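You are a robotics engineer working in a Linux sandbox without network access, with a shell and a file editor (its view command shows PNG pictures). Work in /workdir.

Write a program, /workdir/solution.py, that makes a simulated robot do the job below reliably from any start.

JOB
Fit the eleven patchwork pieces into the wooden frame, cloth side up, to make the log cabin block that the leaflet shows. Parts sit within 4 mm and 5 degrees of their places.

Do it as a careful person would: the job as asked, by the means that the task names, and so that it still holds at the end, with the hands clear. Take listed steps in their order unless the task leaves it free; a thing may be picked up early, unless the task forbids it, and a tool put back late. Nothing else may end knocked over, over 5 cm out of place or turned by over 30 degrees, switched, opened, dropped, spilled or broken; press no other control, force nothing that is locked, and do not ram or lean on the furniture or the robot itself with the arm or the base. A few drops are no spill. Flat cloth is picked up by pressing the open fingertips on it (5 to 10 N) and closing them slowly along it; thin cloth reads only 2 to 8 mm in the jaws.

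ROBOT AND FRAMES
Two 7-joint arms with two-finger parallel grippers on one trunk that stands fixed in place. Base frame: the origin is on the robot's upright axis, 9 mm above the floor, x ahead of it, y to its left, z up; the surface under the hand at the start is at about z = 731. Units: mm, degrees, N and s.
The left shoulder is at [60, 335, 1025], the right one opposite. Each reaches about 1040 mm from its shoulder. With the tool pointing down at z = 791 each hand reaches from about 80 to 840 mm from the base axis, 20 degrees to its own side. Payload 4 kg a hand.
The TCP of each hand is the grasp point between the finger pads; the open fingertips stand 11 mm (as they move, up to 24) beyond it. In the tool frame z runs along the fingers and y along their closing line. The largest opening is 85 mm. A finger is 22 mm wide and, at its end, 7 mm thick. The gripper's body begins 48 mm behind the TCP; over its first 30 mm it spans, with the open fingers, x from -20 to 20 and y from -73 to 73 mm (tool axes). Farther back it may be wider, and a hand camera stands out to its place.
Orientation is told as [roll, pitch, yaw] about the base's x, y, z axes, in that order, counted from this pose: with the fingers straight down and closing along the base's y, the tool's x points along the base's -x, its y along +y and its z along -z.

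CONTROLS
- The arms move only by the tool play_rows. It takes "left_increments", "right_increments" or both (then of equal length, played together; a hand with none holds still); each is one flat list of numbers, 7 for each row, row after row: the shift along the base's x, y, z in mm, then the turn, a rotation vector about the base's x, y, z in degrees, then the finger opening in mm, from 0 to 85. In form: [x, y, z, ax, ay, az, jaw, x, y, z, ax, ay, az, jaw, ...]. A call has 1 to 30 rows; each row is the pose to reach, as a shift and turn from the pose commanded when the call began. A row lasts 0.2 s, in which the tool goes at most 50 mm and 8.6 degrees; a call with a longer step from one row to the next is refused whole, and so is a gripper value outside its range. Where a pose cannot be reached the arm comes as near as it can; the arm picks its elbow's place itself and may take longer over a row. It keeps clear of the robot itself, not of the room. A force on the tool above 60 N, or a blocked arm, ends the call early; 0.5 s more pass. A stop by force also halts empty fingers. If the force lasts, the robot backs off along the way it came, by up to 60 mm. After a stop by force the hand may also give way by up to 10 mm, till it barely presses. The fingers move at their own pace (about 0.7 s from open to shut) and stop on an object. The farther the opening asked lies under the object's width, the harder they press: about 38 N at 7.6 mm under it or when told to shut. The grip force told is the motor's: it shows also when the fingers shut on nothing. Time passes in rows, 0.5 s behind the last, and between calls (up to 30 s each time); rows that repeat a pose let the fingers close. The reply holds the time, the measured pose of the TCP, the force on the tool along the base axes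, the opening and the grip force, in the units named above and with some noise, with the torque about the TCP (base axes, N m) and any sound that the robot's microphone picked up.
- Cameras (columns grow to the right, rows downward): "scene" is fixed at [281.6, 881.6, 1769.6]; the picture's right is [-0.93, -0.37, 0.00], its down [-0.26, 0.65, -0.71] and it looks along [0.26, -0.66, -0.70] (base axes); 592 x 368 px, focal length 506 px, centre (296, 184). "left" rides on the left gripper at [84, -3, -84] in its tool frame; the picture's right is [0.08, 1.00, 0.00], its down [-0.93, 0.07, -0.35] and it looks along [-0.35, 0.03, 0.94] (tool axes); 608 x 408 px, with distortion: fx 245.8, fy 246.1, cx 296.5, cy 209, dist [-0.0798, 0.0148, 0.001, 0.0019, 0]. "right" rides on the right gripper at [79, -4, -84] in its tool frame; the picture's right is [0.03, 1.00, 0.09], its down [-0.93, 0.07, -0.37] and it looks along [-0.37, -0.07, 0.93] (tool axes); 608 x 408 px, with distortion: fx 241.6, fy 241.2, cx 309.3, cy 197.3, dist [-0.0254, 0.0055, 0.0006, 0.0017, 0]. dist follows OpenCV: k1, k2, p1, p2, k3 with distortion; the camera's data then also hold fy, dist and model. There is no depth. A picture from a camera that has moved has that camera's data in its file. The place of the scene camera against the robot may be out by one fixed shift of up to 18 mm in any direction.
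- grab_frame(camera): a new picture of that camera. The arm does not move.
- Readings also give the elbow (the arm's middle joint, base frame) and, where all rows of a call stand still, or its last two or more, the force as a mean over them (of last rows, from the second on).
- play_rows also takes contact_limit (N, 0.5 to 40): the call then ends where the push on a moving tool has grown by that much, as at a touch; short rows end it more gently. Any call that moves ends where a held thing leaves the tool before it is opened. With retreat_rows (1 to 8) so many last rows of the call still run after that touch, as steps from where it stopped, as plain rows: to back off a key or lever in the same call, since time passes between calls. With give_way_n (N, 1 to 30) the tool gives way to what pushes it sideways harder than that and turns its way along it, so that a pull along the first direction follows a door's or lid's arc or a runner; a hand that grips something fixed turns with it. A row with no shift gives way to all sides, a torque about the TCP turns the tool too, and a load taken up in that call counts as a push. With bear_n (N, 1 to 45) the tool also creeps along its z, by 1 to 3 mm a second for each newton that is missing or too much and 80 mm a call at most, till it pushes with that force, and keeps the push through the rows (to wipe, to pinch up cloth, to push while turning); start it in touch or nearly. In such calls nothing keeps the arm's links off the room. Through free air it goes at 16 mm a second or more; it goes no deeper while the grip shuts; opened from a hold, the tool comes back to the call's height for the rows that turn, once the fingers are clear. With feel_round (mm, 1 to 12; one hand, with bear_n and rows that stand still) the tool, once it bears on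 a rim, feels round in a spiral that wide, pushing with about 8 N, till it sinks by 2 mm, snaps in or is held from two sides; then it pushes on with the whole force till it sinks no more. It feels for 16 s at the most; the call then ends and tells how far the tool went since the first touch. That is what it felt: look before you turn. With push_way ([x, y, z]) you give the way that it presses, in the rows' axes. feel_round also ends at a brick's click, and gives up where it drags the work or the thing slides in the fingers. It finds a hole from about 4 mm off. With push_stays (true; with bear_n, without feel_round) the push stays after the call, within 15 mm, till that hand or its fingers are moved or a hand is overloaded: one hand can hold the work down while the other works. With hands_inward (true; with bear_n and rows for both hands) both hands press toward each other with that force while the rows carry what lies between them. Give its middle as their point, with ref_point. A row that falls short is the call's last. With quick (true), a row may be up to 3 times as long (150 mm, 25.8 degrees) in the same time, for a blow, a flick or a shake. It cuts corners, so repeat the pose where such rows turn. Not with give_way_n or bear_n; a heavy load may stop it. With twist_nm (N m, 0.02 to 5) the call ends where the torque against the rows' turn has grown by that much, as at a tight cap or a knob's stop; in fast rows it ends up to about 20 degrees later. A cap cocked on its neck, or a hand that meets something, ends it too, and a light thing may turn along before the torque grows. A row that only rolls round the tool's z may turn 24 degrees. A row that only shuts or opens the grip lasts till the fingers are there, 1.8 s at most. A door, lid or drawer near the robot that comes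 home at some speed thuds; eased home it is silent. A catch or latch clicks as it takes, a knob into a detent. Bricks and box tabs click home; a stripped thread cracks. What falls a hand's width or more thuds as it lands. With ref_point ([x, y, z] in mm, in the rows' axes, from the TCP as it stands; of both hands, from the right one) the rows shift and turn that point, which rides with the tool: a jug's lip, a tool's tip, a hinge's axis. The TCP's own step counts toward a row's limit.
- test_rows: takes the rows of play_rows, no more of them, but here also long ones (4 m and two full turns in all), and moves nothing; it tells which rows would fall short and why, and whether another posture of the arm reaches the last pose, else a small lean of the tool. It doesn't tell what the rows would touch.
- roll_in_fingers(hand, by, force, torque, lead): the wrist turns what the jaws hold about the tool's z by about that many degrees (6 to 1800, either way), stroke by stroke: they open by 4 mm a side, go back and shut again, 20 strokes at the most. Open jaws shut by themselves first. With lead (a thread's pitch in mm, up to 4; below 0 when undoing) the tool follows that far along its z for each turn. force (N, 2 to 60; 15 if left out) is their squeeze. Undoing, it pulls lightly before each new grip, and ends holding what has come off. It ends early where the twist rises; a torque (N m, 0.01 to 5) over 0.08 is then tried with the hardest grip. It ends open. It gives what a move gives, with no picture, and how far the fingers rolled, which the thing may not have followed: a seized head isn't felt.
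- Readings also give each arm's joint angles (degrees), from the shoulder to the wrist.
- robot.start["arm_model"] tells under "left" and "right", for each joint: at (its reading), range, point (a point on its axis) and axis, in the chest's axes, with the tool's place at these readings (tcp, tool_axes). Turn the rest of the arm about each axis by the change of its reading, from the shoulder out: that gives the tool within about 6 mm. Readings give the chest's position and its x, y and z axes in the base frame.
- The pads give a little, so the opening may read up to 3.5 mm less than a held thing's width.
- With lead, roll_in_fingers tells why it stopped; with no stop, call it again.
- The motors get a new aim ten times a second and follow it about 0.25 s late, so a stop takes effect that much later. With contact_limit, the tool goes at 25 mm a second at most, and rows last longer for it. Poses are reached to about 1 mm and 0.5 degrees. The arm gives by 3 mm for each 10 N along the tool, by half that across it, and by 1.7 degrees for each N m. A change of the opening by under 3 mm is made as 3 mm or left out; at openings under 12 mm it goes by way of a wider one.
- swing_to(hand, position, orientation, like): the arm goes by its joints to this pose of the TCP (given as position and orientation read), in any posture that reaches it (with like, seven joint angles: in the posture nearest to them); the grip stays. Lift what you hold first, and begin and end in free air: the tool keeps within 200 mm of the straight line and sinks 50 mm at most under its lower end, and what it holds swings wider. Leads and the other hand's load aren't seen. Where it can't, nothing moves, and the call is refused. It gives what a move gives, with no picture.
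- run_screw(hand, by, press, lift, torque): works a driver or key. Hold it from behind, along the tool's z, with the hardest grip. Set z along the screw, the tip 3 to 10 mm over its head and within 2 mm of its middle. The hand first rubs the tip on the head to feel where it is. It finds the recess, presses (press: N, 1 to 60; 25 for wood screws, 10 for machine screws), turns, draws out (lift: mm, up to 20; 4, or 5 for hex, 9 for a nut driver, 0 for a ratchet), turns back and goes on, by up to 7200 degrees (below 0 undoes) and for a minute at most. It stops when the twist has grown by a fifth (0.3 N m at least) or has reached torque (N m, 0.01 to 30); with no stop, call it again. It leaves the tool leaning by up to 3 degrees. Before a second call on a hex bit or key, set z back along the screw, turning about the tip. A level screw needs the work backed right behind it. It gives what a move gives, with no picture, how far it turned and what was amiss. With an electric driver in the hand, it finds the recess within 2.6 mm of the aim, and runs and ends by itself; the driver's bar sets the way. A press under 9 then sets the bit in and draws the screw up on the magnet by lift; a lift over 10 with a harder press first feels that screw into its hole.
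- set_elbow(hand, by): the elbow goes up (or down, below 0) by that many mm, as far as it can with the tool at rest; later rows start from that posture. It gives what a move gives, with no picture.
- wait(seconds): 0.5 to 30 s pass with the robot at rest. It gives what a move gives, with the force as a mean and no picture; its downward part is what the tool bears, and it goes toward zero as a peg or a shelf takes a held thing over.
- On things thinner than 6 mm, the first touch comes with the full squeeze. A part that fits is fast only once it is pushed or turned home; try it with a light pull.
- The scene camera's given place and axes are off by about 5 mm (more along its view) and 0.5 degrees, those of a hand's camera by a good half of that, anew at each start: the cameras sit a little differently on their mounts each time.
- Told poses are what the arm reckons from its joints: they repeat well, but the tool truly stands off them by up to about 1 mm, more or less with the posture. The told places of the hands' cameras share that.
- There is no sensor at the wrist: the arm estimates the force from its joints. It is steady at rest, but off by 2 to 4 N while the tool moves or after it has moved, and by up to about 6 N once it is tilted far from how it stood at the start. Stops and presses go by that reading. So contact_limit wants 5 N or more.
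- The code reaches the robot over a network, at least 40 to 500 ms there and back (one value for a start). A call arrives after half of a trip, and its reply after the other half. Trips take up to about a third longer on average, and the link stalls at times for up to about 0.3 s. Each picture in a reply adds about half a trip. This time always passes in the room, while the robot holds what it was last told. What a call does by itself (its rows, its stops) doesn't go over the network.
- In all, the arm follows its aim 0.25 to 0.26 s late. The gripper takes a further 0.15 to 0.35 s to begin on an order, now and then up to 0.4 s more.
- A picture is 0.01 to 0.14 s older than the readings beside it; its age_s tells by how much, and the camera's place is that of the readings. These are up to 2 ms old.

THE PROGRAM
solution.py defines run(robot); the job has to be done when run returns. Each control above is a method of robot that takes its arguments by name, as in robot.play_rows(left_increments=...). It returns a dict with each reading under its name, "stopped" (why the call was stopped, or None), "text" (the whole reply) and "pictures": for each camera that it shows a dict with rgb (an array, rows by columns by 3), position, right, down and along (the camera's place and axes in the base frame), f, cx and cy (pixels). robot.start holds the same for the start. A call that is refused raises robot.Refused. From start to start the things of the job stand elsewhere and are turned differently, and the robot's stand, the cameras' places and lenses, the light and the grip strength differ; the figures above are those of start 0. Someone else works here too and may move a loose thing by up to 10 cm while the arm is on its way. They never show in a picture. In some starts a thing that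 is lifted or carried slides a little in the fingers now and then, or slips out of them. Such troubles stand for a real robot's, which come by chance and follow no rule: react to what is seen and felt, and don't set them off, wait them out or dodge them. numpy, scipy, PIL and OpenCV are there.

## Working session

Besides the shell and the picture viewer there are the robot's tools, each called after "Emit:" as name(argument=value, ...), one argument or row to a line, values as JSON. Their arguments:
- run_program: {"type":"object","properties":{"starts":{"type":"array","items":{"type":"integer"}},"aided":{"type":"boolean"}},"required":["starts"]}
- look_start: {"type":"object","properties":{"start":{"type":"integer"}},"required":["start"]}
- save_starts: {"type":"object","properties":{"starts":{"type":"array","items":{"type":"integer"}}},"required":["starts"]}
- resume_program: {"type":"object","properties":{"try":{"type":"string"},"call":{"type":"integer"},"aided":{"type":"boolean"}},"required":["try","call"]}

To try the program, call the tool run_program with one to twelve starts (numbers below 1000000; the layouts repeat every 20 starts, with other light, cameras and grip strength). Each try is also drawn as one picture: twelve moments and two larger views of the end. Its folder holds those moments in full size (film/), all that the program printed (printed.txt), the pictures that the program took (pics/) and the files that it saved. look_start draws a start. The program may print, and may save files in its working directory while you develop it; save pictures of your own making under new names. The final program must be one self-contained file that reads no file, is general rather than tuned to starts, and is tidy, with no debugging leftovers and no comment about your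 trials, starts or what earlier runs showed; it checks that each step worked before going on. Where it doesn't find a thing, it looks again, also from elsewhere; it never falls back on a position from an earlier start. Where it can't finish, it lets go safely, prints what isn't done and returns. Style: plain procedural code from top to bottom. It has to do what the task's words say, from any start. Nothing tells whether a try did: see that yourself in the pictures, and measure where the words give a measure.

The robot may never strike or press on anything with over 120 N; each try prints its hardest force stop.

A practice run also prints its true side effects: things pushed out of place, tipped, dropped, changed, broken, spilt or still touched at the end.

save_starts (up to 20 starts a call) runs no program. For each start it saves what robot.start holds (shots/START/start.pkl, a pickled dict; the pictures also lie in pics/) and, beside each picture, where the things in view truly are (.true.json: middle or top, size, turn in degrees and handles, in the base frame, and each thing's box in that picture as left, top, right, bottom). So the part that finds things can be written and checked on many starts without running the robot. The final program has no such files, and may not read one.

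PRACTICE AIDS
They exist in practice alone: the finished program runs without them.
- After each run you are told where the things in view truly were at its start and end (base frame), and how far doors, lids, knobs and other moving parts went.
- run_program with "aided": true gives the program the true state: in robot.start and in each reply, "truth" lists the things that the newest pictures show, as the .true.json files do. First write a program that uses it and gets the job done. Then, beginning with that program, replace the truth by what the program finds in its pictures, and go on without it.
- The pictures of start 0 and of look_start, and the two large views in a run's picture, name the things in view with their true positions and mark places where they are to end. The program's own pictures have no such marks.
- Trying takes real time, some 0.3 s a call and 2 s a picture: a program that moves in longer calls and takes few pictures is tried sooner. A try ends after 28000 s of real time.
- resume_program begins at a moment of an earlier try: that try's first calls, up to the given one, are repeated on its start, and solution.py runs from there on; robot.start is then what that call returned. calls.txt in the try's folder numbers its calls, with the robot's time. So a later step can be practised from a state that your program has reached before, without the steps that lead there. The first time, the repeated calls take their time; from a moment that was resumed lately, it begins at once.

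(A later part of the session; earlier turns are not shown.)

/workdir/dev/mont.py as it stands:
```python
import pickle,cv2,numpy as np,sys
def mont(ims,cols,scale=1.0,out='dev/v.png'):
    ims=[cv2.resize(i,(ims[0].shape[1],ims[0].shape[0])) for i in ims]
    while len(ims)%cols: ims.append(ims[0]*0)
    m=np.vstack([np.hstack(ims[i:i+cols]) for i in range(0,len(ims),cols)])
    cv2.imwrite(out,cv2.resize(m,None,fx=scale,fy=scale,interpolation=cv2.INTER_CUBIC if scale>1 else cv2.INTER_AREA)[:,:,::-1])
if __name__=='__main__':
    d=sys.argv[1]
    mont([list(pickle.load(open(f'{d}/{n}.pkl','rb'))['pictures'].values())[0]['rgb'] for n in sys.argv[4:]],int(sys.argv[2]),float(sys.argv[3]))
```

```bash
cd /workdir; cat dev/p1.py; cat dev/lib.py; cat dev/ed.py; cat dev/build.py; cat dev/dbg.py
```

```text
"""Fit the eleven patchwork pieces into the frame, as the leaflet shows.

Poses are 4 x 4 matrices in the base frame, in mm. The frame's and the board's
own axes are x away from the robot, y to its left and z up; a piece's are x
along its length and z out of its cloth side.
"""
from itertools import product
from types import SimpleNamespace

import cv2
import numpy as np
from scipy.optimize import least_squares, minimize
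from scipy.spatial import ConvexHull
from scipy.spatial.transform import Rotation

HANDS = ("left", "right")
SIDE = {"left": 1.0, "right": -1.0}
OTHER = {"left": "right", "right": "left"}
DOWN = np.diag([-1.0, 1.0, -1.0, 1.0])
UPPER_ARM, FOREARM = 421.0, 314.0
WRIST = 309.5           # from the wrist's bend to the TCP
STRETCH = 729.0         # farthest usable distance of the wrist from the shoulder
TABLE_GUESS = 740.0


class Stuck(Exception):
    """A step cannot be done."""


# ---------------------------------------------------------------- geometry

def shift(x=0.0, y=0.0, z=0.0):
    pose = np.eye(4)
    pose[:3, 3] = x, y, z
    return pose


def turn(x=0.0, y=0.0, z=0.0):
    """The pose that turns by a rotation vector given in degrees."""
    pose = np.eye(4)
    pose[:3, :3] = cv2.Rodrigues(np.radians([float(x), float(y), float(z)]))[0]
    return pose


def inverse(pose):
    back = np.eye(4)
    back[:3, :3] = pose[:3, :3].T
    back[:3, 3] = -pose[:3, :3].T @ pose[:3, 3]
    return back


def carried(pose, points):
    """Points given in the axes of a pose, in the axes that the pose is given in."""
    return np.asarray(points, float) @ pose[:3, :3].T + pose[:3, 3]


def turn_vector(pose):
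    return Rotation.from_matrix(pose[:3, :3]).as_rotvec(degrees=True)


def heading(vector):
    return np.degrees(np.arctan2(vector[1], vector[0]))


def wrapped(angle, period=360.0):
    return (angle + period / 2) % period - period / 2


def tool_pose(position, yaw, lean=(0.0, 0.0)):
    return shift(*position) @ turn(*lean) @ turn(z=yaw) @ DOWN


def lean_and_yaw(pose):
    """Split a tool pose into a lean (a level rotation vector) and a yaw."""
    up = -pose[:3, 2]
    axis = np.array([-up[1], up[0]])
    sine = np.linalg.norm(axis)
    lean = axis / max(sine, 1e-9) * np.degrees(np.arctan2(sine, up[2]))
    return lean, heading(-(turn(*-lean) @ pose)[:3, 0])


def tip_reach(opening):
    """How far the fingertips stand beyond the TCP."""
    return float(np.interp(opening, [0, 15, 32, 45, 60, 72, 85], [24.3, 24.6, 23.7, 22.0, 19.1, 15.8, 11.3]))


# ------------------------------------------------------------------ motion

def measured(job, hand):
    pose = shift(*job.reading[hand + "_position"])
    pose[:3, :3] = Rotation.from_euler("xyz", job.reading[hand + "_orientation"], degrees=True).as_matrix()
    return pose @ DOWN


def arm_line(job, hand, pose):
    """From the shoulder to the wrist."""
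    return pose[:3, 3] - WRIST * pose[:3, 2] - job.shoulder[hand]


def winding(job, hand, pose):
    """The tool's yaw against the arm, 0 to 360: the last joint cannot pass through 0."""
    return (lean_and_yaw(pose)[1] - heading(arm_line(job, hand, pose))) % 360


def wrist_bend(line, pose):
    """How far the tool is bent down from the forearm, with the elbow above the arm's line."""
    length, level = np.linalg.norm(line), np.hypot(*line[:2])
    slope = np.arctan2(line[2], level) - np.arccos((length ** 2 + FOREARM ** 2 - UPPER_ARM ** 2) / (2 * length * FOREARM))
    return np.degrees(slope - np.arctan2(pose[2, 2], pose[:2, 2] @ line[:2] / level))


def in_reach(job, hand, pose, spare=0.0):
    line = arm_line(job, hand, pose)
    return (330 < np.linalg.norm(line) < STRETCH - spare and 20 < wrist_bend(line, pose) < 112
            and 14 < winding(job, hand, pose) < 346)


def leaned_into_reach(job, hand, pose, spare=8.0, about=None, least=0):
    """The pose, leaning toward the shoulder (about the TCP or another point) as little as the arm needs."""
    line = arm_line(job, hand, pose)
    axis = np.array([line[1], -line[0]]) / np.hypot(*line[:2])
    pivot = shift(*(pose[:3, 3] if about is None else about))
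    for angle in range(min(least, 54), 55):
        leaned = pivot @ turn(*axis * angle) @ inverse(pivot) @ pose
        if np.linalg.norm(arm_line(job, hand, leaned)) < STRETCH - spare:
            break
    return leaned


def arm_chain(job, hand, angles):
    """The tool's pose, and each joint's axis and a point on it, at these joint angles."""
    model, pose, axes, points = job.robot.start["arm_model"][hand], shift(*job.reading["chest position"]), [], []
    for angle, at, point, axis in zip(angles, model["at"], np.array(model["point"]), np.array(model["axis"])):
        axes.append(pose[:3, :3] @ axis)
        points.append(carried(pose, point))
        pose = pose @ shift(*point) @ turn(*axis * (angle - at)) @ shift(*-point)
    tool = shift(*model["tcp"])
    tool[:3, :3] = np.transpose(model["tool_axes"])
    return pose @ tool, np.array(axes), np.array(points)


def elbow_track(job, hand, poses):
    """Where the elbow will be as the tool goes through the poses: the arm moves its joints as little as it can."""
    angles = np.array(job.reading[hand + "_joint angles"], float)
    for pose in poses:
        for _ in range(2):
            tool, axes, points = arm_chain(job, hand, angles)
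            rates = np.vstack([np.radians(np.cross(axes, tool[:3, 3] - points).T), axes.T])
            angles += np.linalg.pinv(rates) @ [*(pose - tool)[:3, 3], *turn_vector(pose @ inverse(tool))]
        yield points[3]


def play(job, hand, poses, jaw=None, **options):
    """Go through the poses, one row each. Tells whether the last one was reached."""
    if jaw is not None:
        job.jaw[hand] = float(np.clip(jaw, 0, 85))
    for first in range(0, len(poses), 30):
        aim, part, rows = job.aim[hand], poses[first:first + 30], []
        for pose in part:
            rows += [*(pose[:3, 3] - aim[:3, 3]), *turn_vector(pose @ inverse(aim)), job.jaw[hand]]
        job.reading = job.robot.play_rows(**{hand + "_increments": [float(v) for v in rows]}, **options)
        job.robot.trail.append((job.reading['time'], hand, part, job.jaw[hand], job.reading[hand + '_joint angles'], job.reading[hand + '_elbow'], job.reading[hand + '_wrist_force'], job.reading['stopped'], measured(job, hand)))  # DBG
        actual, aim = measured(job, hand), part[-1]
        gap, twist = actual[:3, 3] - aim[:3, 3], turn_vector(inverse(aim) @ actual)
        if job.held and job.held.hand == hand and job.reading[hand + "_opening"] < 2 * job.held.half[1] - 6:
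            note(job, 'SLIP', str(job.reading['stopped'])[:17], actual[:3, 3])  # DBG
            job.aim[hand] = actual
            raise Stuck(f"the {part_with(job).name} piece slipped out of the fingers")
        if job.reading["stopped"] or np.linalg.norm(gap) > 5 or np.linalg.norm(twist) > 2.5:
            note(job, 'PLAY', hand, gap, twist, job.reading[hand + '_joint angles'], job.reading[hand + '_wrist_force'], job.reading['text'].split('chest axes')[-1].split(']]')[-1][:200].strip()) if 'as much as was asked' not in job.reading['text'] and 'bear_n' not in options and not getattr(job, 'quiet', 0) else None  # DBG
            job.aim[hand] = actual
            return False
        # The robot does not tell its commanded pose, so our copy is drawn toward the readings.
        gap *= 1.0 if np.linalg.norm(gap) > 1.7 else 0.2
        twist *= 1.0 if np.linalg.norm(twist) > 0.9 else 0.2
        job.aim[hand] = shift(*gap) @ aim @ turn(*twist)
    return True


def straight(start, end, step=30.0, swing=6.0):
    """Poses along the straight way from one pose to another, the first one left out."""
    way, twist = end[:3, 3] - start[:3, 3], turn_vector(inverse(start) @ end)
    count = max(1, int(np.ceil(max(np.linalg.norm(way) / step, np.linalg.norm(twist) / swing))))
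    return [shift(*way * k / count) @ start @ turn(*twist * k / count) for k in range(1, count + 1)]


def move(job, hand, *stations, step=30.0, swing=6.0, tries=1, **options):
    """Go straight from station to station. A further try goes on from where the one before was stopped."""
    poses = [job.aim[hand]]
    for station in stations:
        poses += straight(poses[-1], station, step, swing)
    for _ in range(tries):
        if play(job, hand, poses[1:] or poses, **options):
            return True
        poses = poses[np.argmin([np.linalg.norm((pose - job.aim[hand]) * [30, 30, 30, 1]) for pose in poses]):]
    return False


def sweep(job, hand, start, wound, end):
    """Poses from start (where the tool's winding is as given) to end, the way round that the wrist allows."""
    (lean0, yaw0), (lean1, yaw1) = lean_and_yaw(start), lean_and_yaw(end)
    spin = (winding(job, hand, end) - wound
            + wrapped(heading(arm_line(job, hand, end)) - heading(arm_line(job, hand, start))))
    spin += wrapped(yaw1 - yaw0 - spin)
    way = end[:3, 3] - start[:3, 3]
    count = int(np.ceil(max(np.linalg.norm(way) / 32, np.hypot(spin, np.linalg.norm(lean1 - lean0)) / 6.5, 1)))
    pace = np.array([0.3, 0.7] + [1.0] * max(count - 2, 0) + [0.7, 0.3])
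    poses = [start]
    for part in np.cumsum(pace) / pace.sum():
        pose = tool_pose(start[:3, 3] + part * way, yaw0 + part * spin, lean0 + part * (lean1 - lean0))
        poses += straight(poses[-1], leaned_into_reach(job, hand, pose, 0.0), 45.0, 8.0)
    return poses[1:]


def present_winding(job, hand):
    told = 180 - SIDE[hand] * job.reading[hand + "_joint angles"][6]
    return told + wrapped(winding(job, hand, job.aim[hand]) - told)


def viewpoint(job, hand, target, distance, yaw, lean=0):
    """The tool pose from which the hand's camera sees a point clear of the fingers."""
    sighted = carried(job.mount[hand], distance * np.array([0.0, -0.22, 0.975]))
    return leaned_into_reach(job, hand, tool_pose(target, yaw) @ shift(*-sighted), 10.0, target, lean)


def camera_pose(picture):
    pose = shift(*picture["position"])
    left, _, right = np.linalg.svd(np.array([picture["right"], picture["down"], picture["along"]], float).T)
    pose[:3, :3] = left @ right
    return pose
import sys,pickle,glob,time,os
sys.path.insert(0,'/workdir/dev')
for _p in sorted(glob.glob('/workdir/dev/p[0-9].py')): exec(compile(open(_p).read(),_p,'exec'))
from mont import mont
np.set_printoptions(precision=2,suppress=True,linewidth=200)
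def mkjob(d):
    job=SimpleNamespace(mount=d['mount'],shoulder=d['shoulder'],fix={h:np.eye(4) for h in HANDS},unit=32.,felt={},grey={})
    return job
def mkviews(job,d,tags):
    out=[]
    for v in d['V']:
        if v['tag'] in tags:
            w=make_view(job,v['hand'],v['pic'],v['opening']); w.tag=v['tag']; out.append(w)
    return out
def trueframe(d):
    f=d['T']['wooden block frame']; return shift(*f['centre'][:2],f['foot_top_z'][0])@turn(z=f['yaw']+90),f['size'][0]/234*32
def drawbox(job,view,im,pose,half,col=(0,255,0),k=1):
    c=carried(pose,CORNERS*half)
    for i in range(8):
        for j in range(i):
            if bin(i^j).count('1')==1:
                p=project(job,view,np.linspace(c[i],c[j],8))
                if np.abs(p).max()<2000: cv2.polylines(im,[np.round(((p+.5)*k-.5)*16).astype(np.int32)],False,col,1,cv2.LINE_AA,4)
def truth_of(T,n): return [t for k,t in T.items() if k.startswith(n+' patch')][0]
def err(T,n,pc):
    t=truth_of(T,n); P=pc.pose
    return np.r_[P[:3,3]-t['centre'],wrapped(heading(P[:3,0])-t['yaw'],90 if LENGTH[n]==1 else 180),np.degrees(np.arccos(min(1,P[2,2])))-t['tilt']]
import json
def shotjob(st):
    T={}
    for f in glob.glob(f'/workdir/shots/{st}/pics/*.true.json'):
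        d=json.load(open(f)); d=d if isinstance(d,list) else d.get('things',d)
        for t in d: T[t['name']]=t
    s=pickle.load(open(f'/workdir/shots/{st}/start.pkl','rb'))
    job=begin(SimpleNamespace(start=s))
    if 'wooden block frame' not in T: return None,T
    job.frame,job.unit=trueframe(dict(T=T)); job.board=job.frame.copy(); job.leeway=578.
    ref=pickle.load(open('/workdir/runs/005_start0/job2.pkl','rb')); job.places=ref.places
    job.leaflet=(job.board@inverse(ref.board)@ref.leaflet[0]@shift(z=ref.leaflet[1][2]-20),np.array([150.,212,20]))
    if 'log cabin leaflet' in T:
        tl=T['log cabin leaflet']; job.leaflet=(shift(*tl['centre'])@turn(z=tl['yaw']+90)@shift(-22,0,-2)@turn(y=-62)@shift(z=-17),job.leaflet[1])
    job.clutter=[(job.board@shift(220,-515,156),np.array([145,70,165.])),(job.board@shift(305,450,13),np.array([70,70,23.]))]
    job.pieces={}; job.fitted=[]
    for n in CLOTHS:
        try: t=truth_of(T,n)
        except IndexError: continue
        half=half_sizes(job,n); P=shift(*t['centre'])@turn(z=t['yaw'])
        if t['tilt']>1: P=min(resting(P,half,fixed_boxes(job)),key=lambda r:abs(np.degrees(np.arccos(min(1,r[2,2])))-t['tilt']))
        job.pieces[n]=SimpleNamespace(pose=P,half=half,conviction=1,level=t['tilt']<=1)
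    return job,T
def margin(*a): pass
def note(job,*a): print(*a)
import re
def sub(path,old,new,count=1):
    s=open(path).read()
    assert s.count(old)>=1,('missing',old)
    assert count!=1 or s.count(old)==1,('many',old)
    open(path,'w').write(s.replace(old,new))
def fn(path,name,new):
    s=open(path).read()
    a=s.index('def '+name+'(')
    m=re.search(r'\n\n\n',s[a:]); b=a+m.start() if m else len(s.rstrip('\n'))
    if not new: b+=3
    open(path,'w').write(s[:a]+new.strip('\n')+s[b:])
import sys,glob
parts=[open(p).read() for p in sorted(glob.glob('/workdir/dev/p[0-9].py'))]
if len(sys.argv)>1 and sys.argv[1]=='final':
    s=''.join(l for l in ''.join(parts).splitlines(True) if '# DBG' not in l)
else:
    s=''.join(parts)+open('/workdir/dev/dbg.py').read()+''.join('\n\n'+open(p).read() for p in sys.argv[1:])
open('/workdir/solution.py','w').write(s); compile(s,'s','exec'); print(len(s.splitlines()),'lines')


import pickle  # DBG
np.set_printoptions(precision=1, suppress=True, linewidth=200)  # DBG
def note(job, *words): print(f"[{job.reading['time']:.0f}]", *[round(float(w), 2) if isinstance(w, (float, np.floating)) else w for w in words])  # DBG
class Spy:
    def __init__(s, r): s.r = r; s.start = r.start; s.Refused = r.Refused; s.T = {}; s.n = 0; s.trail = []
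    def __getattr__(s, k):
        def f(**a):
            r = getattr(s.r, k)(**a); s.n += 1
            for t in r.get('truth') or []:
                k0 = t['name'].split()[0] if 'reel' not in t['name'] else t['name']
                if k0 in ('pattern', 'log', 'tomato') and k0 in s.T and s.T[k0]['centre'] != t['centre']: print('MOVED', k0, s.trail[-1][0], t['centre'])
                s.T[k0] = t
            return r
        return f
def dump(job, tag, **more):
    state = {k: v for k, v in vars(job).items() if k not in ('robot', 'views', 'dbg')}
    pickle.dump(dict(job=SimpleNamespace(**state), T=job.robot.T, trail=job.robot.trail if tag == 'end' else None, call=job.robot.n, **more), open(f"d{job.reading['time']:04.0f}_{tag}.pkl", 'wb'))
def margin(job, key, value): job.margins[key] = min(job.margins.get(key, 9), round(float(value), 2))
def dbg_truth(job, name):
    T = job.robot.T
    if name not in T or 'wooden' not in T: return ''
    return np.r_[carried(inverse(place_of(job, name)), T[name]['centre']), T[name]['tilt'], np.array(T['wooden']['centre'][:2]) - job.frame[:2, 3]]
def dbg_true(job, name):
    t = job.robot.T.get(name)
    return ('true', t['centre'], t['yaw'], t['tilt']) if t else ''
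def dbg_clutter(job):
    t = job.robot.T.get('pattern')
    if not t: return len(job.clutter)
    return 'binder out by', round(float(clearance(carried(shift(*t['centre']) @ turn(z=t['yaw']), CORNERS * t['size'] / 2 * [1, 1, .5])[np.argsort(carried(turn(z=t['yaw']), CORNERS * t['size'])[:, 0])[:4]], job.clutter).max()))
```

```bash
cd /workdir; cat dev/p7.py dev/p8.py
```

```text
# --------------------------------------------------------- handling pieces

def fine_print(view):
    """The small marks in a picture, without its light and shade."""
    light = cv2.GaussianBlur(view.rgb.mean(-1), (0, 0), 1.1)
    marks = light / (cv2.medianBlur(np.round(light).astype(np.uint8), 15) + 0.01) - 1
    return marks / np.sqrt(cv2.GaussianBlur(marks ** 2, (0, 0), 6.0) + 1e-4)


def slide_in_fingers(job, view):
    """How the held piece has slid since it was gripped, in its own axes, and how well its print matches then."""
    held = job.held
    eye = SimpleNamespace(**{**vars(view), "told": held.first_hold @ job.mount[held.hand]})
    spots = plane_grid(shift(z=held.half[2]), *held.half[:2] - 2.5, 1.2).reshape(-1, 3)
    pixels = project(job, eye, spots)
    spots = spots[((pixels > 12) & (pixels < np.array(view.rgb.shape[1::-1]) - 25)).all(1)]
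    before, now = sampled(fine_print(held.view), project(job, eye, spots)), fine_print(view)
    doubt = 0.005 + np.array([1, 1, 0, 1]) * 0.06 / LENGTH[held.name]

    def slid(step):
        return shift(*step[:3]) @ turn(y=np.degrees(step[3] / (held.half[0] + 20)))

    def match(step):
        after = sampled(now, project(job, eye, carried(slid(step), spots)))
        return np.corrcoef(before, after)[0, 1] - np.abs(step) @ doubt - 0.2 * max(step[2], 0)

    steps = [np.array([x, 0, z, tip]) for x, z, tip in product(range(-3, 4), range(-9, 1), range(-4, 5))]
    tries = [minimize(lambda step: -match(step), step, method="Nelder-Mead",
                      options={"initial_simplex": step + 0.5 * np.eye(5, 4), "xatol": 0.05, "fatol": 0.002})
             for step in sorted(steps, key=match)[-4:]]
    best = min(tries, key=lambda found: found.fun)
    return slid(best.x), -best.fun


def pick(job, name, grasp):
    """Take a piece up. Tells whether the hand has it."""
    hand, piece = grasp.hand, job.pieces[name]
    travel(job, hand, approach(piece, grasp, 40), grasp.opening)
    view, boxes = look(job, hand), piece_boxes(job, name) + frame_boxes(job)[1:]
    clear = support(job, piece.pose, piece_profiles(job, name, [view], piece.pose, piece.half, 7, boxes), 6.0)[1]
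    matches = colour_matches(job, name, [view], piece.pose, piece.half, boxes)
    if (len(clear) > 3 and clear.mean() < 0.5) or min(matches, default=1) < 0.2:
        note(job, 'not there any more', name, clear.mean(), np.array(matches), dbg_true(job, name))  # DBG
        dump(job, 'hover', name=name, views=[view])  # DBG
        return False
    move(job, hand, approach(piece, grasp, 17), step=12)
    if not move(job, hand, grasp.tool, step=3.5, contact_limit=7):
        note(job, 'stopped going down', name, (measured(job, hand) - grasp.tool)[:3, 3])  # DBG
        rise(job, hand, 40)
        return False
    width = 2 * piece.half[1]
    play(job, hand, [job.aim[hand]] * 2, width - 12)
    if abs(job.reading[hand + "_opening"] - width) > 4.5:
        note(job, 'bad opening', name, job.reading[hand + "_opening"])  # DBG
        play(job, hand, [job.aim[hand]], grasp.opening)
        rise(job, hand, 40)
        return False
    # The jaws centre the piece between them, so only what the hand is off along it and upward remains.
    off = (inverse(piece.pose @ turn(z=grasp.quarter)) @ measured(job, hand) - grasp.hold)[:3, 3]
    hold = shift(off[0], 0, off[2]) @ grasp.hold
    job.held = SimpleNamespace(hand=hand, name=name, half=piece.half, hold=hold, first_hold=hold, view=look(job, hand))
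    del job.pieces[name]
    job.held.truth = job.robot.T.get(name)  # DBG
    rise(job, hand, 38)
    return True


def check_hold(job):
    """Note how the piece sits in the fingers now. Gives the picture, and how far it slid since the last look."""
    held = job.held
    view, corners = look(job, held.hand), CORNERS * held.half
    slide, match = slide_in_fingers(job, view)
    note(job, 'slid', held.name, slide[:3, 3], turn_vector(slide)[1], match) if match < .5 or np.abs(slide[:2, 3]).max() > 1 or slide[2, 3] < -5.5 else None  # DBG
    dump(job, 'held', views=[view]) if match < .5 else None  # DBG
    if match < (0.15 if LENGTH[held.name] == 1 else 0.3):
        return view, np.inf
    before, held.hold = held.hold, inverse(slide) @ held.first_hold
    return view, np.abs(carried(before @ inverse(held.hold), corners) - corners).max()


def part_with(job):
    """Note the held piece where it should come to lie from here. Gives how it was held."""
    held, job.held = job.held, None
    pose = settled(measured(job, held.hand) @ inverse(held.hold), held.half, fixed_boxes(job) + piece_boxes(job))
    job.pieces[held.name] = SimpleNamespace(pose=pose, half=held.half, conviction=0.0, level=pose[2, 2] > 0.9999)
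    return held


def release(job, wider):
    """Open the fingers by so much and draw them up."""
    held = part_with(job)
    play(job, held.hand, [job.aim[held.hand]] * 2, 2 * held.half[1] + wider)
    rise(job, held.hand, 30)


def set_aside(job):
    """Set the held piece down on a free spot."""
    hand, tool = job.held.hand, free_spot(job, job.held.name)
    note(job, 'set aside', job.held.name, (inverse(job.board) @ tool)[:3, 3])  # DBG
    travel(job, hand, shift(z=16) @ tool)
    spot = tool @ inverse(job.held.hold)
    check_hold(job)
    move(job, hand, spot @ job.held.hold, step=3, contact_limit=6)
    release(job, 14)


def push(job, hand, start, end):
    """Lower the shut fingers at the start and take them to the end."""
    travel(job, hand, shift(z=15) @ start, 0)
    down = move(job, hand, start, step=3, contact_limit=6)
    done = down and move(job, hand, end, step=4, contact_limit=12)
    note(job, 'push stopped', down, (measured(job, hand) - (end if down else start))[:3, 3]) if not done else None  # DBG
    back = (start - end)[:3, 3] * 2.5 / np.linalg.norm((start - end)[:3, 3]) * down
    away = shift(*back) @ job.aim[hand]
    move(job, hand, away, shift(z=8) @ away, shift(z=25) @ away, step=17)


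def drag(job, name, hand, start, stroke, spin=0.0):
    """Press the shut fingers lightly on a piece's top and draw it along and round. It lags behind them a little."""
    piece = job.pieces[name]
    end = nudged(piece.pose, np.array([*stroke, 0, 0, spin])) @ inverse(piece.pose) @ start
    travel(job, hand, shift(z=12) @ start, 0)
    if not move(job, hand, shift(z=-8) @ start, step=2, contact_limit=5):
        move(job, hand, end @ inverse(start) @ job.aim[hand], step=4, swing=1.5, bear_n=7, push_way=[0, 0, -1])
        piece.pose = settled(shift(*0.8 * stroke) @ piece.pose, piece.half, fixed_boxes(job) + piece_boxes(job, name))
    job.quiet = True  # DBG
    rise(job, hand, 45)
    job.quiet = False  # DBG


def frame_in_place(job, view):
    """Whether a picture taken low over the frame, with a piece in hand, has the frame where it was noted."""
    boxes = [(pose, half + 2) for pose, half in piece_boxes(job) + [(view.tool @ inverse(job.held.hold), job.held.half)]]
    clear = support(job, job.frame, frame_profiles(job, [view], job.frame, 5, False, boxes), 4.0)[1]
    return len(clear) >= 4 and clear.mean() > 0.7


def best_laying(job):
    """Of the ways to lay the held piece, one with little roll and spin that nudges the frame toward where it began."""
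    held = job.held
    place = place_of(job, held.name)
    drift = (place - job.first_frame @ inverse(job.frame) @ place)[:3, 3]
    for roll in BANKS:
        ways = layings(job, held.hand, held.name, held.hold, roll)
        if ways:
            return min(ways, key=lambda poses: spin_to(job, held.hand, poses[0]) / 30
                       + np.sign(drift @ (poses[1] - poses[0])[:3, 3]))
    return None


def lay(job):
    """Carry the held piece over the frame and lay it in. Tells whether it went in; if not, it is still held."""
    hand, poses = job.held.hand, best_laying(job)
    for _ in range(3):
        if poses is None:
            note(job, 'no laying')  # DBG
            return False
        travel(job, hand, raised(job, poses[0], hand_balls(job, hand)))
        view, slid = check_hold(job)
        if slid > 10:
            return False
        if not frame_in_place(job, view):
            before = job.frame
            find_frame(job, hand)
            slid = np.inf if np.abs(job.frame - before).max() > 2 else slid
        poses = best_laying(job)
        if slid < 3 and poses is not None:
            break
    else:
        return False
    dipped, touching, level, down = poses
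    travel(job, hand, shift(z=10) @ dipped)
    if not move(job, hand, dipped, dipped, touching, touching, level, down, step=2.5, swing=2.0, tries=2, contact_limit=7):
        note(job, 'laying stopped', job.held.name, str(job.reading['stopped'])[:17], job.reading[hand + '_wrist_force'], (measured(job, hand) - down)[:3, 3])  # DBG
        if measured(job, hand)[2, 3] > down[2, 3] + 3:
            rise(job, hand, 30)
            return False
    release(job, 7)
    return True


def offset_from_place(job, name, piece):
    """How far a piece is off its place: along it, outward, upward (mm) and turned (degrees)."""
    off = inverse(place_of(job, name)) @ piece.pose
    return np.append(off[:3, 3], wrapped(heading(off[:3, 0]), 90 if LENGTH[name] == 1 else 180))


def seat(job, hand, name):
    """Push a piece that lies on the frame's floor out against its neighbour. Gives the hand that did it, or None.

    The fingers stand square to the place and push toward the end that lags. If they would lean
    sideways much, and so turn a short piece with one corner, the other hand does it.
    """
    off, place, half = offset_from_place(job, name, job.pieces[name]), place_of(job, name), half_sizes(job, name)
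    along = -np.sign(off[3]) * (abs(off[3]) > 1.5) * (half[0] - half[1]) / 2
    lag = -off[1] + (abs(along) + 11) * abs(np.radians(off[3]))
    edge, options = carried(place, [along, -half[1] - lag, half[2]]), []
    for cost, which in ((0, hand), (7, OTHER[hand])) if free_rows(job, name) else ():
        poses = pushing(job, which, name, edge, place[:3, 1], lag + (INNER - 3) * job.unit + SNUG)
        if poses:
            options.append((cost + np.degrees(abs(poses[0][2, 0])) / LENGTH[name], which, poses))
    if not options:
        note(job, 'no push for', name) if free_rows(job, name) else None  # DBG
        return None
    _, hand, poses = min(options, key=lambda option: option[0])
    push(job, hand, *poses)
    job.pieces[name].pose = place
    return hand


def confirm(job, hand, name, across, askew):
    """Count a piece as fitted if it is felt to be down, and seen within so many mm and degrees of its place."""
    top = np.append(place_of(job, name)[:2, 3], job.felt[hand] + THICK * job.unit)
    height = feel(job, hand, top)
    views = find_frame(job, hand)
    for other in list(job.fitted):
        matches = colour_matches(job, other, views, place_of(job, other), half_sizes(job, other), ())
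        margin(job, 'colour', np.mean(matches or [1]))  # DBG
        if matches and np.mean(matches) < 0.3:
            note(job, 'no longer fitted', other, matches)  # DBG
            job.fitted.remove(other)
    fits = [fit_from(job, name, views, place_of(job, name) @ shift(y=y), half_sizes(job, name), 7.0) for y in (0, -14)]
    piece = max(fits, key=lambda fit: fit.conviction)
    off = offset_from_place(job, name, piece)
    note(job, 'confirm', name, None if height is None else height - top[2], piece.conviction, off, dbg_truth(job, name)) if not height or abs(height - top[2]) > 1.6 or piece.conviction < .6 or np.abs(off).max() > 2.5 else None  # DBG
    down = height is not None and -3.5 < height - top[2] < 2.2
    if down and piece.conviction > 0.4 and abs(off[0]) < 3 and -across < off[1] < 3 and abs(off[3]) < askew:
        margin(job, 'confirm', piece.conviction)  # DBG
        piece.pose, piece.level = place_of(job, name) @ shift(*off[:2]), True
        job.pieces[name] = piece
        job.fitted.append(name)
    else:  # DBG
        dump(job, 'confirm', name=name, views=views)  # DBG


def correct(job, name):
    """Ease a piece home that lies nearly in its place. Tells whether it was near enough for that."""
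    piece = job.pieces[name]
    off, hand = offset_from_place(job, name, piece), None
    if (np.abs(off) < [4, job.unit, 2.5, 12]).all():
        hand = seat(job, nearer_hand(job, piece.pose[:3, 3]), name)
    if not hand:
        stroke = (place_of(job, name) - piece.pose)[:3, 3] * [1.3, 1.3, 0]
        near = np.hypot(*off[:2]) < 0.6 * job.unit and abs(off[3]) < max(5, 25 / LENGTH[name] ** 2)
        hand, start = (dragging(job, name, piece, stroke) if near else None) or (None, None)
        if not hand:
            return False
        drag(job, name, hand, start, stroke, -1.3 * off[3])
    note(job, 'corrected', name, off)  # DBG
    confirm(job, hand, name, 3.0, 4.0)
    return True


def relocate(job, name):
    """Bring a piece to where it lies level and free: lift it there, or draw it toward where it can be lifted."""
    piece = job.pieces[name]
    grasp = any_grasp(job, name, piece)
    slide = best_slide(job, name, piece) if not grasp or grasp.cost > 13 else None
    note(job, 'indirect', name, 'grasp', grasp and (grasp.hand, grasp.roll, round(grasp.cost)), 'slide', slide and (slide.press[0], round(slide.cost), slide.stroke[:2]))  # DBG
    if slide and (not grasp or slide.cost + 8 < grasp.cost):
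        drag(job, name, *slide.press, slide.stroke)
    elif not grasp:
        raise Stuck(f"the {name} piece cannot be reached")
    elif pick(job, name, grasp):
        set_aside(job)


def advance(job, name, may_correct):
    """Take the next step with a piece: into its place if that can be done, or else toward where it can."""
    piece, due = job.pieces[name], name == next_piece(job)
    grasp = direct_grasp(job, name, piece) if due and piece.level else None
    if not sight(job, grasp.hand if grasp else nearer_hand(job, piece.pose[:3, 3]), name):
        return
    if due and may_correct and correct(job, name):
        return
    piece = job.pieces[name]
    grasp = direct_grasp(job, name, piece) if due and piece.level else None
    note(job, 'direct', name, grasp.hand, grasp.cost, grasp.hold[:3, 3], grasp.opening) if grasp and grasp.cost > 8 else None  # DBG
    if not grasp:
        relocate(job, name)
    elif pick(job, name, grasp):
        if lay(job):
            confirm(job, seat(job, grasp.hand, name) or grasp.hand, name, 1.8, min(2.7, 7 / LENGTH[name]))
        else:
            set_aside(job)


# ------------------------------------------------------------------ the job

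def work_on(job, attempt):
    """One more attempt at what is due."""
    if job.held:
        set_aside(job)
    for hand in HANDS:
        straighten(job, hand)
    if not job.places:
        get_bearings(job)
        return
    if attempt % 5 == 0:
        take_stock(job)
    find_missing(job)
    advance(job, in_the_way(job) or next_piece(job), attempt % 3 != 1)


def put_down(job):
    """Lower what is held right where it is, until it touches, and let go."""
    hand = job.held.hand
    depth = lowest(job.aim[hand], hand_balls(job, hand)) - job.board[2, 3] + 2 * BOARD[2]
    move(job, hand, shift(z=-depth) @ job.aim[hand], step=4, contact_limit=6)
    release(job, 10)


def attempted(job, step, *arguments):
    """Carry out a step; if it cannot be done, say why."""
    try:
        step(job, *arguments)
    except (Stuck, job.robot.Refused) as trouble:
        print(f"Trouble: {trouble}")


def run(robot):
    robot = Spy(robot)  # DBG
    job, attempts = begin(robot), {}
    while len(job.fitted) < len(CLOTHS):
        due = next_piece(job)
        attempts[due] = attempts.get(due, 0) + 1
        if attempts[due] > (16 if due else 3):
            break
        attempted(job, work_on, attempts[due])
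    for step in (set_aside, put_down):
        if job.held:
            attempted(job, step)
    for hand in HANDS:
        attempted(job, go, hand, parked(job, hand))
    dump(job, 'end'); print(getattr(job, 'margins', ''))  # DBG
    left_out = [name for name in CLOTHS if name not in job.fitted]
    print("Not fitted: " + ", ".join(left_out) if left_out else "All eleven pieces are fitted.")
```

```bash
cd /workdir; cat dev/p5.py dev/p6.py; cat runs/025_start58/printed.txt | head -40; ls runs/025_start58
```

```text
# ------------------------------------------------------------ getting about

def hand_balls(job, hand, jaw=None):
    """The outline of a hand with what it holds, both as it is and with the opening that it is about to take."""
    balls = gripper_balls(job.reading[hand + "_opening"])
    if job.held and job.held.hand == hand:
        load = piece_balls(job.held.half)
        load[:, :3] = carried(inverse(job.held.hold), load[:, :3])
        balls = np.vstack([balls, load])
    return np.vstack([balls, gripper_balls(jaw)]) if jaw is not None else balls


def raised(job, pose, balls):
    """The pose, lifted if need be so that the balls pass over all the low things."""
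    ceiling = max([job.board[2, 3] + 24] + [carried(pose, CORNERS * half)[:, 2].max() for pose, half in piece_boxes(job)])
    return shift(z=max(0.0, ceiling + 12 - lowest(pose, balls))) @ pose


def route(job, hand, goal, jaw=None):
    """Poses, one a row, that lead over the low things and round the tall ones to the goal."""
    balls, boxes = hand_balls(job, hand, jaw), tall_boxes(job, hand)
    ends = [raised(job, pose, balls) for pose in (job.aim[hand], goal)]
    home = np.append(carried(job.board, [-130, 110 * SIDE[hand], 0])[:2], 0)
    wanted, best = min(15.0, room(ends, balls, boxes) - 1), (-np.inf, [])
    for part in (0, 0.2, 0.4, 0.7, 1):
        first, last = (shift(*part * (home - pose[:3, 3] * [1, 1, 0])) @ pose for pose in ends)
        wound = present_winding(job, hand) + wrapped(winding(job, hand, first) - winding(job, hand, ends[0]))
        stations = [first] + [raised(job, pose, balls) for pose in sweep(job, hand, first, wound, last)] + [ends[1]]
        free = room(stations, balls, boxes) - 20 * (not (6 < wound < 354 and 6 < winding(job, hand, last) < 354))
        if free > best[0]:
            best = free, stations
        if free > wanted:
            break
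    note(job, 'tight route', best[0], wanted) if best[0] < min(4, wanted) else None  # DBG
    if best[0] < min(0.0, wanted - 3):
        raise Stuck(f"there is no free way for the {hand} hand")
    poses = [job.aim[hand]]
    for station in [ends[0]] + best[1] + [goal]:
        if not np.allclose(station, poses[-1], atol=0.003):
            poses += straight(poses[-1], station, 20.0 if station is goal or station is ends[0] else 42.0, 8.0)
    return poses[1:] + [goal]


def rows_with_elbow_in(job, hand, poses):
    """How many of the poses can be gone through before the elbow swings out toward the unseen room."""
    for count, (pose, elbow) in enumerate(zip(poses, elbow_track(job, hand, poses))):
        outward = SIDE[hand] * turn(z=heading(arm_line(job, hand, pose)))[:3, 1]
        wide = SIDE[hand] * carried(inverse(job.board), elbow)[1] > job.leeway - 95
        if wide and (elbow - job.shoulder[hand]) @ outward > 65:
            return count
    return len(poses)


def tuck_elbow(job, hand):
    """Raise the elbow to its highest place, where it stands out least."""
    line, upper_arm = arm_line(job, hand, job.aim[hand]), job.reading[hand + "_elbow"] - job.shoulder[hand]
    line /= np.linalg.norm(line)
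    spoke = upper_arm - (upper_arm @ line) * line
    lacking = np.linalg.norm(spoke) * np.hypot(*line[:2]) - spoke[2]
    if lacking > 1:
        job.reading = job.robot.set_elbow(hand=hand, by=float(lacking + 10))


def go(job, hand, goal, jaw=None):
    """Take a hand to a pose in free air, with a second try if it merely falls short."""
    for _ in range(2):
        poses, arrived, least = route(job, hand, goal, jaw), True, 0
        while poses and arrived:
            count = max(least, rows_with_elbow_in(job, hand, poses))
            arrived, poses, least = play(job, hand, poses[:count], jaw), poses[count:], 1
            if poses and arrived:
                tuck_elbow(job, hand)
        if arrived:
            return
        if job.reading["stopped"]:
            break
    raise Stuck(f"the {hand} hand did not arrive ({job.reading['stopped'] or 'it fell short'})")


def travel(job, hand, goal, jaw=None):
    """The same, with the other hand taken out of its way first."""
    other = OTHER[hand]
    if np.linalg.norm((job.aim[other] - parked(job, other))[:3, 3]) > 25:
        go(job, other, parked(job, other))
    go(job, hand, goal, jaw)


def straighten(job, hand):
    """If an arm's shoulder is turned far or bent backward, swing it into a posture well within its joints' limits."""
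    angles = job.reading[hand + "_joint angles"]
    if abs(angles[0]) > 75 or angles[1] < 12 or angles[5] < 0:
        go(job, hand, tool_pose([450, 290 * SIDE[hand], job.board[2, 3] + 300], 60 * SIDE[hand]))
        job.reading = job.robot.swing_to(
            hand=hand, position=job.reading[hand + "_position"], orientation=job.reading[hand + "_orientation"],
            like=[5, 15, 0, 90, 0, 75, 115])
        job.aim[hand] = measured(job, hand)
        note(job, 'swung', hand, np.array(angles), np.array(job.reading[hand + "_joint angles"]))  # DBG


def rise(job, hand, height):
    """Go straight up, out of touch with anything."""
    move(job, hand, shift(z=8) @ job.aim[hand], shift(z=height) @ job.aim[hand], step=16)


def look_at(job, hand, target, distance, yaws, lean=0):
    """Take a picture of a point, with the tool at whichever of the yaws is the handiest."""
    options = []
    for yaw, more, farther in product(yaws, (0, 12, 24), (0, 60)):
        pose = viewpoint(job, hand, np.asarray(target, float), distance + farther, yaw, lean + more)
        if workable(job, hand, [pose], 85) and room([pose], hand_balls(job, hand), tall_boxes(job, hand)) > 15:
            options.append((spin_to(job, hand, pose) / 8 + np.linalg.norm(lean_and_yaw(pose)[0]) + farther / 3, pose))
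    if not options:
        return []
    travel(job, hand, min(options, key=lambda option: option[0])[1], None if job.held else 85)
    return [look(job, hand)]


def look_aslant(job, hand, target, distance, wound, lean=0):
    """The same with the tool turned about so far outward from the arm's direction."""
    yaw = heading(np.asarray(target) - job.shoulder[hand]) + SIDE[hand] * wound
    return look_at(job, hand, target, distance, [yaw], lean) or look_at(
        job, hand, target, distance, yaw + np.array([-40, -20, 20, 40]), lean)


def nearer_hand(job, point):
    return min(HANDS, key=lambda hand: np.linalg.norm(point - job.shoulder[hand]))


def feel(job, hand, point):
    """Lower the shut fingers gently on a point. Gives the height of what they meet, or None."""
    yaws = lean_and_yaw(job.aim[hand])[1] + np.arange(0, 360, 30)
    for pose in by_least_spin(job, hand, [poking(job, hand, point, yaw) for yaw in yaws]):
        if workable(job, hand, [pose, shift(z=30) @ pose], 0):
            travel(job, hand, shift(z=14) @ pose, 0)
            height = None
            for _ in range(3):
                if move(job, hand, shift(z=-14) @ pose, step=2, contact_limit=6):
                    height = None
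                    break
                height, last = lowest(measured(job, hand), gripper_balls(0)), height
                if height < point[2] + 2 or (last and last - height < 1):
                    break
            rise(job, hand, 30)
            return height
    return None


# ---------------------------------------------------------- finding things

def begin(robot):
    """All that is known of the job. Until the board is found, it is taken to lie straight ahead."""
    job = SimpleNamespace(
        robot=robot, reading=robot.start, aim={}, jaw={}, shoulder={}, mount={}, fix={}, grey={}, felt={},
        unit=32.0, pieces={}, places={}, fitted=[], clutter=[], held=None, views=[])
    for hand in HANDS:
        job.aim[hand] = measured(job, hand)
        job.jaw[hand] = min(85.0, robot.start[hand + "_opening"])
        job.shoulder[hand] = np.array([60.0, 335.0 * SIDE[hand], robot.start["chest position"][2]])
        picture = robot.start["pictures"].get(hand) or robot.grab_frame(camera=hand)["pictures"][hand]
        job.mount[hand] = inverse(job.aim[hand]) @ camera_pose(picture)
        job.fix[hand] = np.eye(4)
        job.views.append(make_view(job, hand, picture, job.jaw[hand]))
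        job.grey[hand] = grey_tone(job.views[-1:])
    assume_board(job, shift(660, 0, TABLE_GUESS + 2 * BOARD[2]), 110)
    return job


def assume_board(job, pose, beyond):
    """Take the board to lie here. The arms keep within so far beyond its ends, and off where the leaflet may stand."""
    job.board, job.leeway = pose, BOARD[1] + beyond
    job.leaflet = (pose @ shift(BOARD[0] + 10) @ turn(y=-62) @ shift(150, 0, -20), np.array([160.0, 290.0, 20.0]))


def first_sight(job, hands):
    """Find the empty frame and the board roughly, from high up."""
    for (x, y), hand in product(((650, 30), (600, 180), (740, 0), (520, 0)), hands):
        job.views += look_aslant(job, hand, [x, y * SIDE[hand], job.board[2, 3]], 390, 25)
        job.frame, job.unit, job.fix = search_frame(job, job.views, job.board[2, 3]), 32.0, dict.fromkeys(HANDS, np.eye(4))
        if job.frame is not None and calibrate(job, job.views, (14, 8, 4, 3)) > 0.45:
            assume_board(job, job.frame, 200)
            return
    raise Stuck("the frame was not found")


def survey(job, hand):
    """Pictures of the hand's side of the board. They also tell the colour of the light there."""
    spots = ((0, 200, 100), (80, 290, 25), (-50, 290, 25))
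    views = [view for x, y, wound in spots
             for view in look_aslant(job, hand, carried(job.board, [x, y * SIDE[hand], 0]), 310, wound)]
    if views:
        job.grey[hand] = grey_tone(views)
    return views


def get_bearings(job):
    """Find the frame, learn from it how the cameras truly sit, read the leaflet and find the pieces."""
    hands = sorted(HANDS, key=lambda hand: abs(job.aim[hand][1, 3]))
    first_sight(job, hands)
    views, of_leaflet = job.views[2:], []
    for hand in hands:
        for wound, distance, lean in ((25, 200, 20), (25, 250, 0), (110, 240, 0), (195, 250, 0)):
            views += look_aslant(job, hand, job.frame[:3, 3], distance, wound, lean)
        views += survey(job, hand)
        of_leaflet += look_aslant(job, hand, carried(job.board, [220, -110, 50]), 260, 25, 40)
    quality = calibrate(job, job.views[:2] + views, (10, 6, 3, 2))
    if quality < 0.55:
        raise Stuck("the pictures of the frame do not agree")
    for hand in hands[::-1]:
        floor = feel(job, hand, carried(job.frame, [-20, 20 * SIDE[hand], FLOOR * job.unit]))
        if floor is None or abs(floor - job.frame[2, 3] - FLOOR * job.unit) > 5:
            raise Stuck("the frame's floor is not where it was seen")
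        job.felt[hand] = floor
    calibrate(job, views, (3, 2))
    job.first_frame = job.frame
    find_board(job, views, job.frame)
    for y, hand in product((-60, 80, -180, 0), hands[::-1]):
        if read_leaflet(job, of_leaflet):
            break
        of_leaflet += look_aslant(job, hand, carried(job.board, [230, y, 70]), 240, 25, 45)
    else:
        raise Stuck("the leaflet could not be read")
    search_pieces(job, list(CLOTHS), views, job.board, 300, 540)
    find_clutter(job, views)
    note(job, 'bearings', quality, job.unit, 'missing', missing(job), dbg_clutter(job))  # DBG
    look_for(job, views, job.board, 300, 540)


def fit_frame(job, views, guess, far=6.0):
    """The frame's pose near a guess, by its outer walls; None if the views do not show it there."""
    pose, boxes = guess, [(pose, half + 1) for pose, half in piece_boxes(job)]
    if job.held:
        boxes.append((views[-1].tool @ inverse(job.held.hold), job.held.half + 2))
    for reach in (far, 2.5):
        span = np.ceil(reach * views[-1].focal[0] / (views[-1].told[2, 3] - guess[2, 3])) + 2
        profiles = frame_profiles(job, views, pose, span, False, boxes)
        pose = snapped(job, voted(job, pose, profiles, level_steps(reach, 0.4 * reach)), profiles, LEVEL)
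    clear = support(job, pose, profiles)[1]
    job.why = (len(clear), clear.mean() if len(clear) else 0)  # DBG
    margin(job, 'frame', job.why[1])  # DBG
    return pose if len(clear) > 12 and clear.mean() > 0.6 else None


def move_frame(job, pose):
    """Note the frame's new pose; what is fitted has gone with it."""
    for name in job.fitted:
        job.pieces[name].pose = pose @ inverse(job.frame) @ job.pieces[name].pose
    job.frame = pose


def find_frame(job, hand):
    """Look at the frame, which is loose, and note where it is now. Gives the picture."""
    guess = job.frame
    for attempt in range(4):
        views = look_at(job, hand, guess[:3, 3], 280, heading(guess[:3, 0]) + np.arange(0, 360, 30) + 15 * attempt)
        pose = fit_frame(job, views, guess, 6.0 if guess is job.frame else 14.0) if views else None
        if pose is not None:
            move_frame(job, pose)
            return views
        note(job, 'frame lost', job.why)  # DBG
        views += look_aslant(job, hand, job.frame[:3, 3], 400, 25 + 60 * attempt)
        found = search_frame(job, views, job.frame[2, 3])
        guess = job.frame if found is None else found
    raise Stuck("the frame is no longer to be seen")


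def missing(job):
    return [name for name in CLOTHS if name not in job.pieces]


def examine(job, hand, name, piece, looks=1):
    """Look closely at where a piece should be, from more sides if one leaves doubt. Gives what is found there."""
    views, found = [], piece
    for count, angle in enumerate((90, 35, 145)):
        yaws = heading(piece.pose[:3, 0]) + angle + np.add.outer([0, 180], [0, -20, 20]).ravel()
        views += look_at(job, hand, piece.pose[:3, 3], 200, yaws, 12 * count)
        found = fit_piece(job, name, views, piece.pose, 14.0)
        sure = found.conviction > 0.8
        if len(views) >= (looks if sure and found.level else 2) and (sure or found.conviction < 0.3):
            break
    return found, views


def look_for(job, views, area, half_x, half_y):
    """Search an area for the missing pieces, lying low or high, and go to look at what is doubtful."""
    doubtful = []
    for height in (0, -2 * BOARD[2], 10, 21):
        if views and missing(job):
            doubtful += search_pieces(job, missing(job), views, area @ shift(z=height), half_x, half_y)
    visited = []
    for name, piece in sorted(doubtful, key=lambda entry: -entry[1].conviction):
        spot = piece.pose[:3, 3]
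        earlier = [np.linalg.norm(spot - other) for whose, other in visited if whose == name]
        if unclaimed(job, name, piece) and len(earlier) < 2 and min(earlier, default=np.inf) > 20:
            visited.append((name, spot))
            piece = examine(job, nearer_hand(job, spot), name, piece, 2)[0]
            note(job, 'doubtful', name, piece.pose[:3, 3], piece.conviction, dbg_true(job, name))  # DBG
            if piece.conviction > SURE - 0.05 and unclaimed(job, name, piece):
                job.pieces[name] = piece


def take_stock(job):
    """Find the frame, the board and the next piece afresh, and all others that are not where they were noted."""
    views = find_frame(job, nearer_hand(job, job.frame[:3, 3]))
    for hand in HANDS:
        views += survey(job, hand)
    find_board(job, views, job.board)
    for name in set(job.pieces) - set(job.fitted):
        if name == next_piece(job) or fit_piece(job, name, views, job.pieces[name].pose, 4.0).conviction < 0.5:
            del job.pieces[name]
    look_for(job, views, job.board, 300, 540)


def find_missing(job):
    """Go over the board and the table round it until the next piece has been found."""
    spots = [(0, 270, 330, 25), (0, 0, 330, 25), (-150, 120, 260, 60), (130, 130, 260, 100),
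             (120, 380, 260, 100), (-130, 380, 260, 60), (-220, 250, 380, 25), (0, 480, 380, 60)]
    for (x, y, distance, wound), hand in product(spots, HANDS):
        if next_piece(job) in job.pieces:
            return
        area = job.board @ shift(x, y * SIDE[hand])
        look_for(job, look_aslant(job, hand, area[:3, 3], distance, wound), area, 0.7 * distance, 0.8 * distance)
    if next_piece(job) not in job.pieces:
        raise Stuck(f"the {next_piece(job)} piece was not found")


def sight(job, hand, name):
    """Make sure of where a piece lies just now. If it is gone, look round about. Tells whether it was there."""
    last = job.pieces[name]
    piece, views = examine(job, hand, name, last)
    note(job, 'sight', name, hand, piece.conviction, (piece.pose - last.pose)[:3, 3], piece.level, dbg_true(job, name)) if piece.conviction < .8 else None  # DBG
    if piece.conviction > SURE - 0.1:
        job.pieces[name] = piece
        return True
    dump(job, 'sight', name=name, views=views, last=last)  # DBG
    del job.pieces[name]
    area = shift(*last.pose[:2, 3], job.board[2, 3])
    look_for(job, views + look_at(job, hand, area[:3, 3], 330, range(0, 360, 30)), area, 220, 220)
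    return False
[26] swung right [ -95.8   44.1 -116.4   77.5   44.5  117.3  175.3] [  4.5  12.   -1.3  92.2   0.1  75.8 114.2]
[123] bearings 0.82 32.41 missing [] 1
[189] SLIP stopped in row 3  [ 742.1 -306.3  809.5]
Trouble: the orange piece slipped out of the fingers
[326] not there any more white 0.0 [1. 1. 1. 1.] 
[331] sight white left 0.06 [-23.6  13.8   0. ] True 
[509] indirect yellow grasp None slide ('right', 20, array([18.3, 26.7]))
[524] indirect yellow grasp None slide None
Trouble: the yellow piece cannot be reached
[528] indirect yellow grasp None slide None
Trouble: the yellow piece cannot be reached
[532] indirect yellow grasp None slide None
Trouble: the yellow piece cannot be reached
[574] indirect yellow grasp None slide None
Trouble: the yellow piece cannot be reached
[577] indirect yellow grasp None slide None
Trouble: the yellow piece cannot be reached
[581] indirect yellow grasp None slide None
Trouble: the yellow piece cannot be reached
[585] indirect yellow grasp None slide None
Trouble: the yellow piece cannot be reached
[589] indirect yellow grasp None slide None
Trouble: the yellow piece cannot be reached
[634] indirect yellow grasp None slide None
Trouble: the yellow piece cannot be reached
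[638] indirect yellow grasp None slide None
Trouble: the yellow piece cannot be reached
[642] indirect yellow grasp None slide None
Trouble: the yellow piece cannot be reached
[646] indirect yellow grasp None slide None
Trouble: the yellow piece cannot be reached
[650] indirect yellow grasp None slide None
Trouble: the yellow piece cannot be reached
[696] indirect yellow grasp None slide None
Trouble: the yellow piece cannot be reached
[700] indirect yellow grasp None slide None
Trouble: the yellow piece cannot be reached
{'leaflet': 0.87, 'second': 0.45, 'frame': 0.93, 'confirm': 0.86, 'colour': 1.0}
Not fitted: yellow, cream, red
calls.txt
d0326_hover.pkl
d0331_sight.pkl
d0710_end.pkl
film
film.png
pics
printed.txt
solution.py
```

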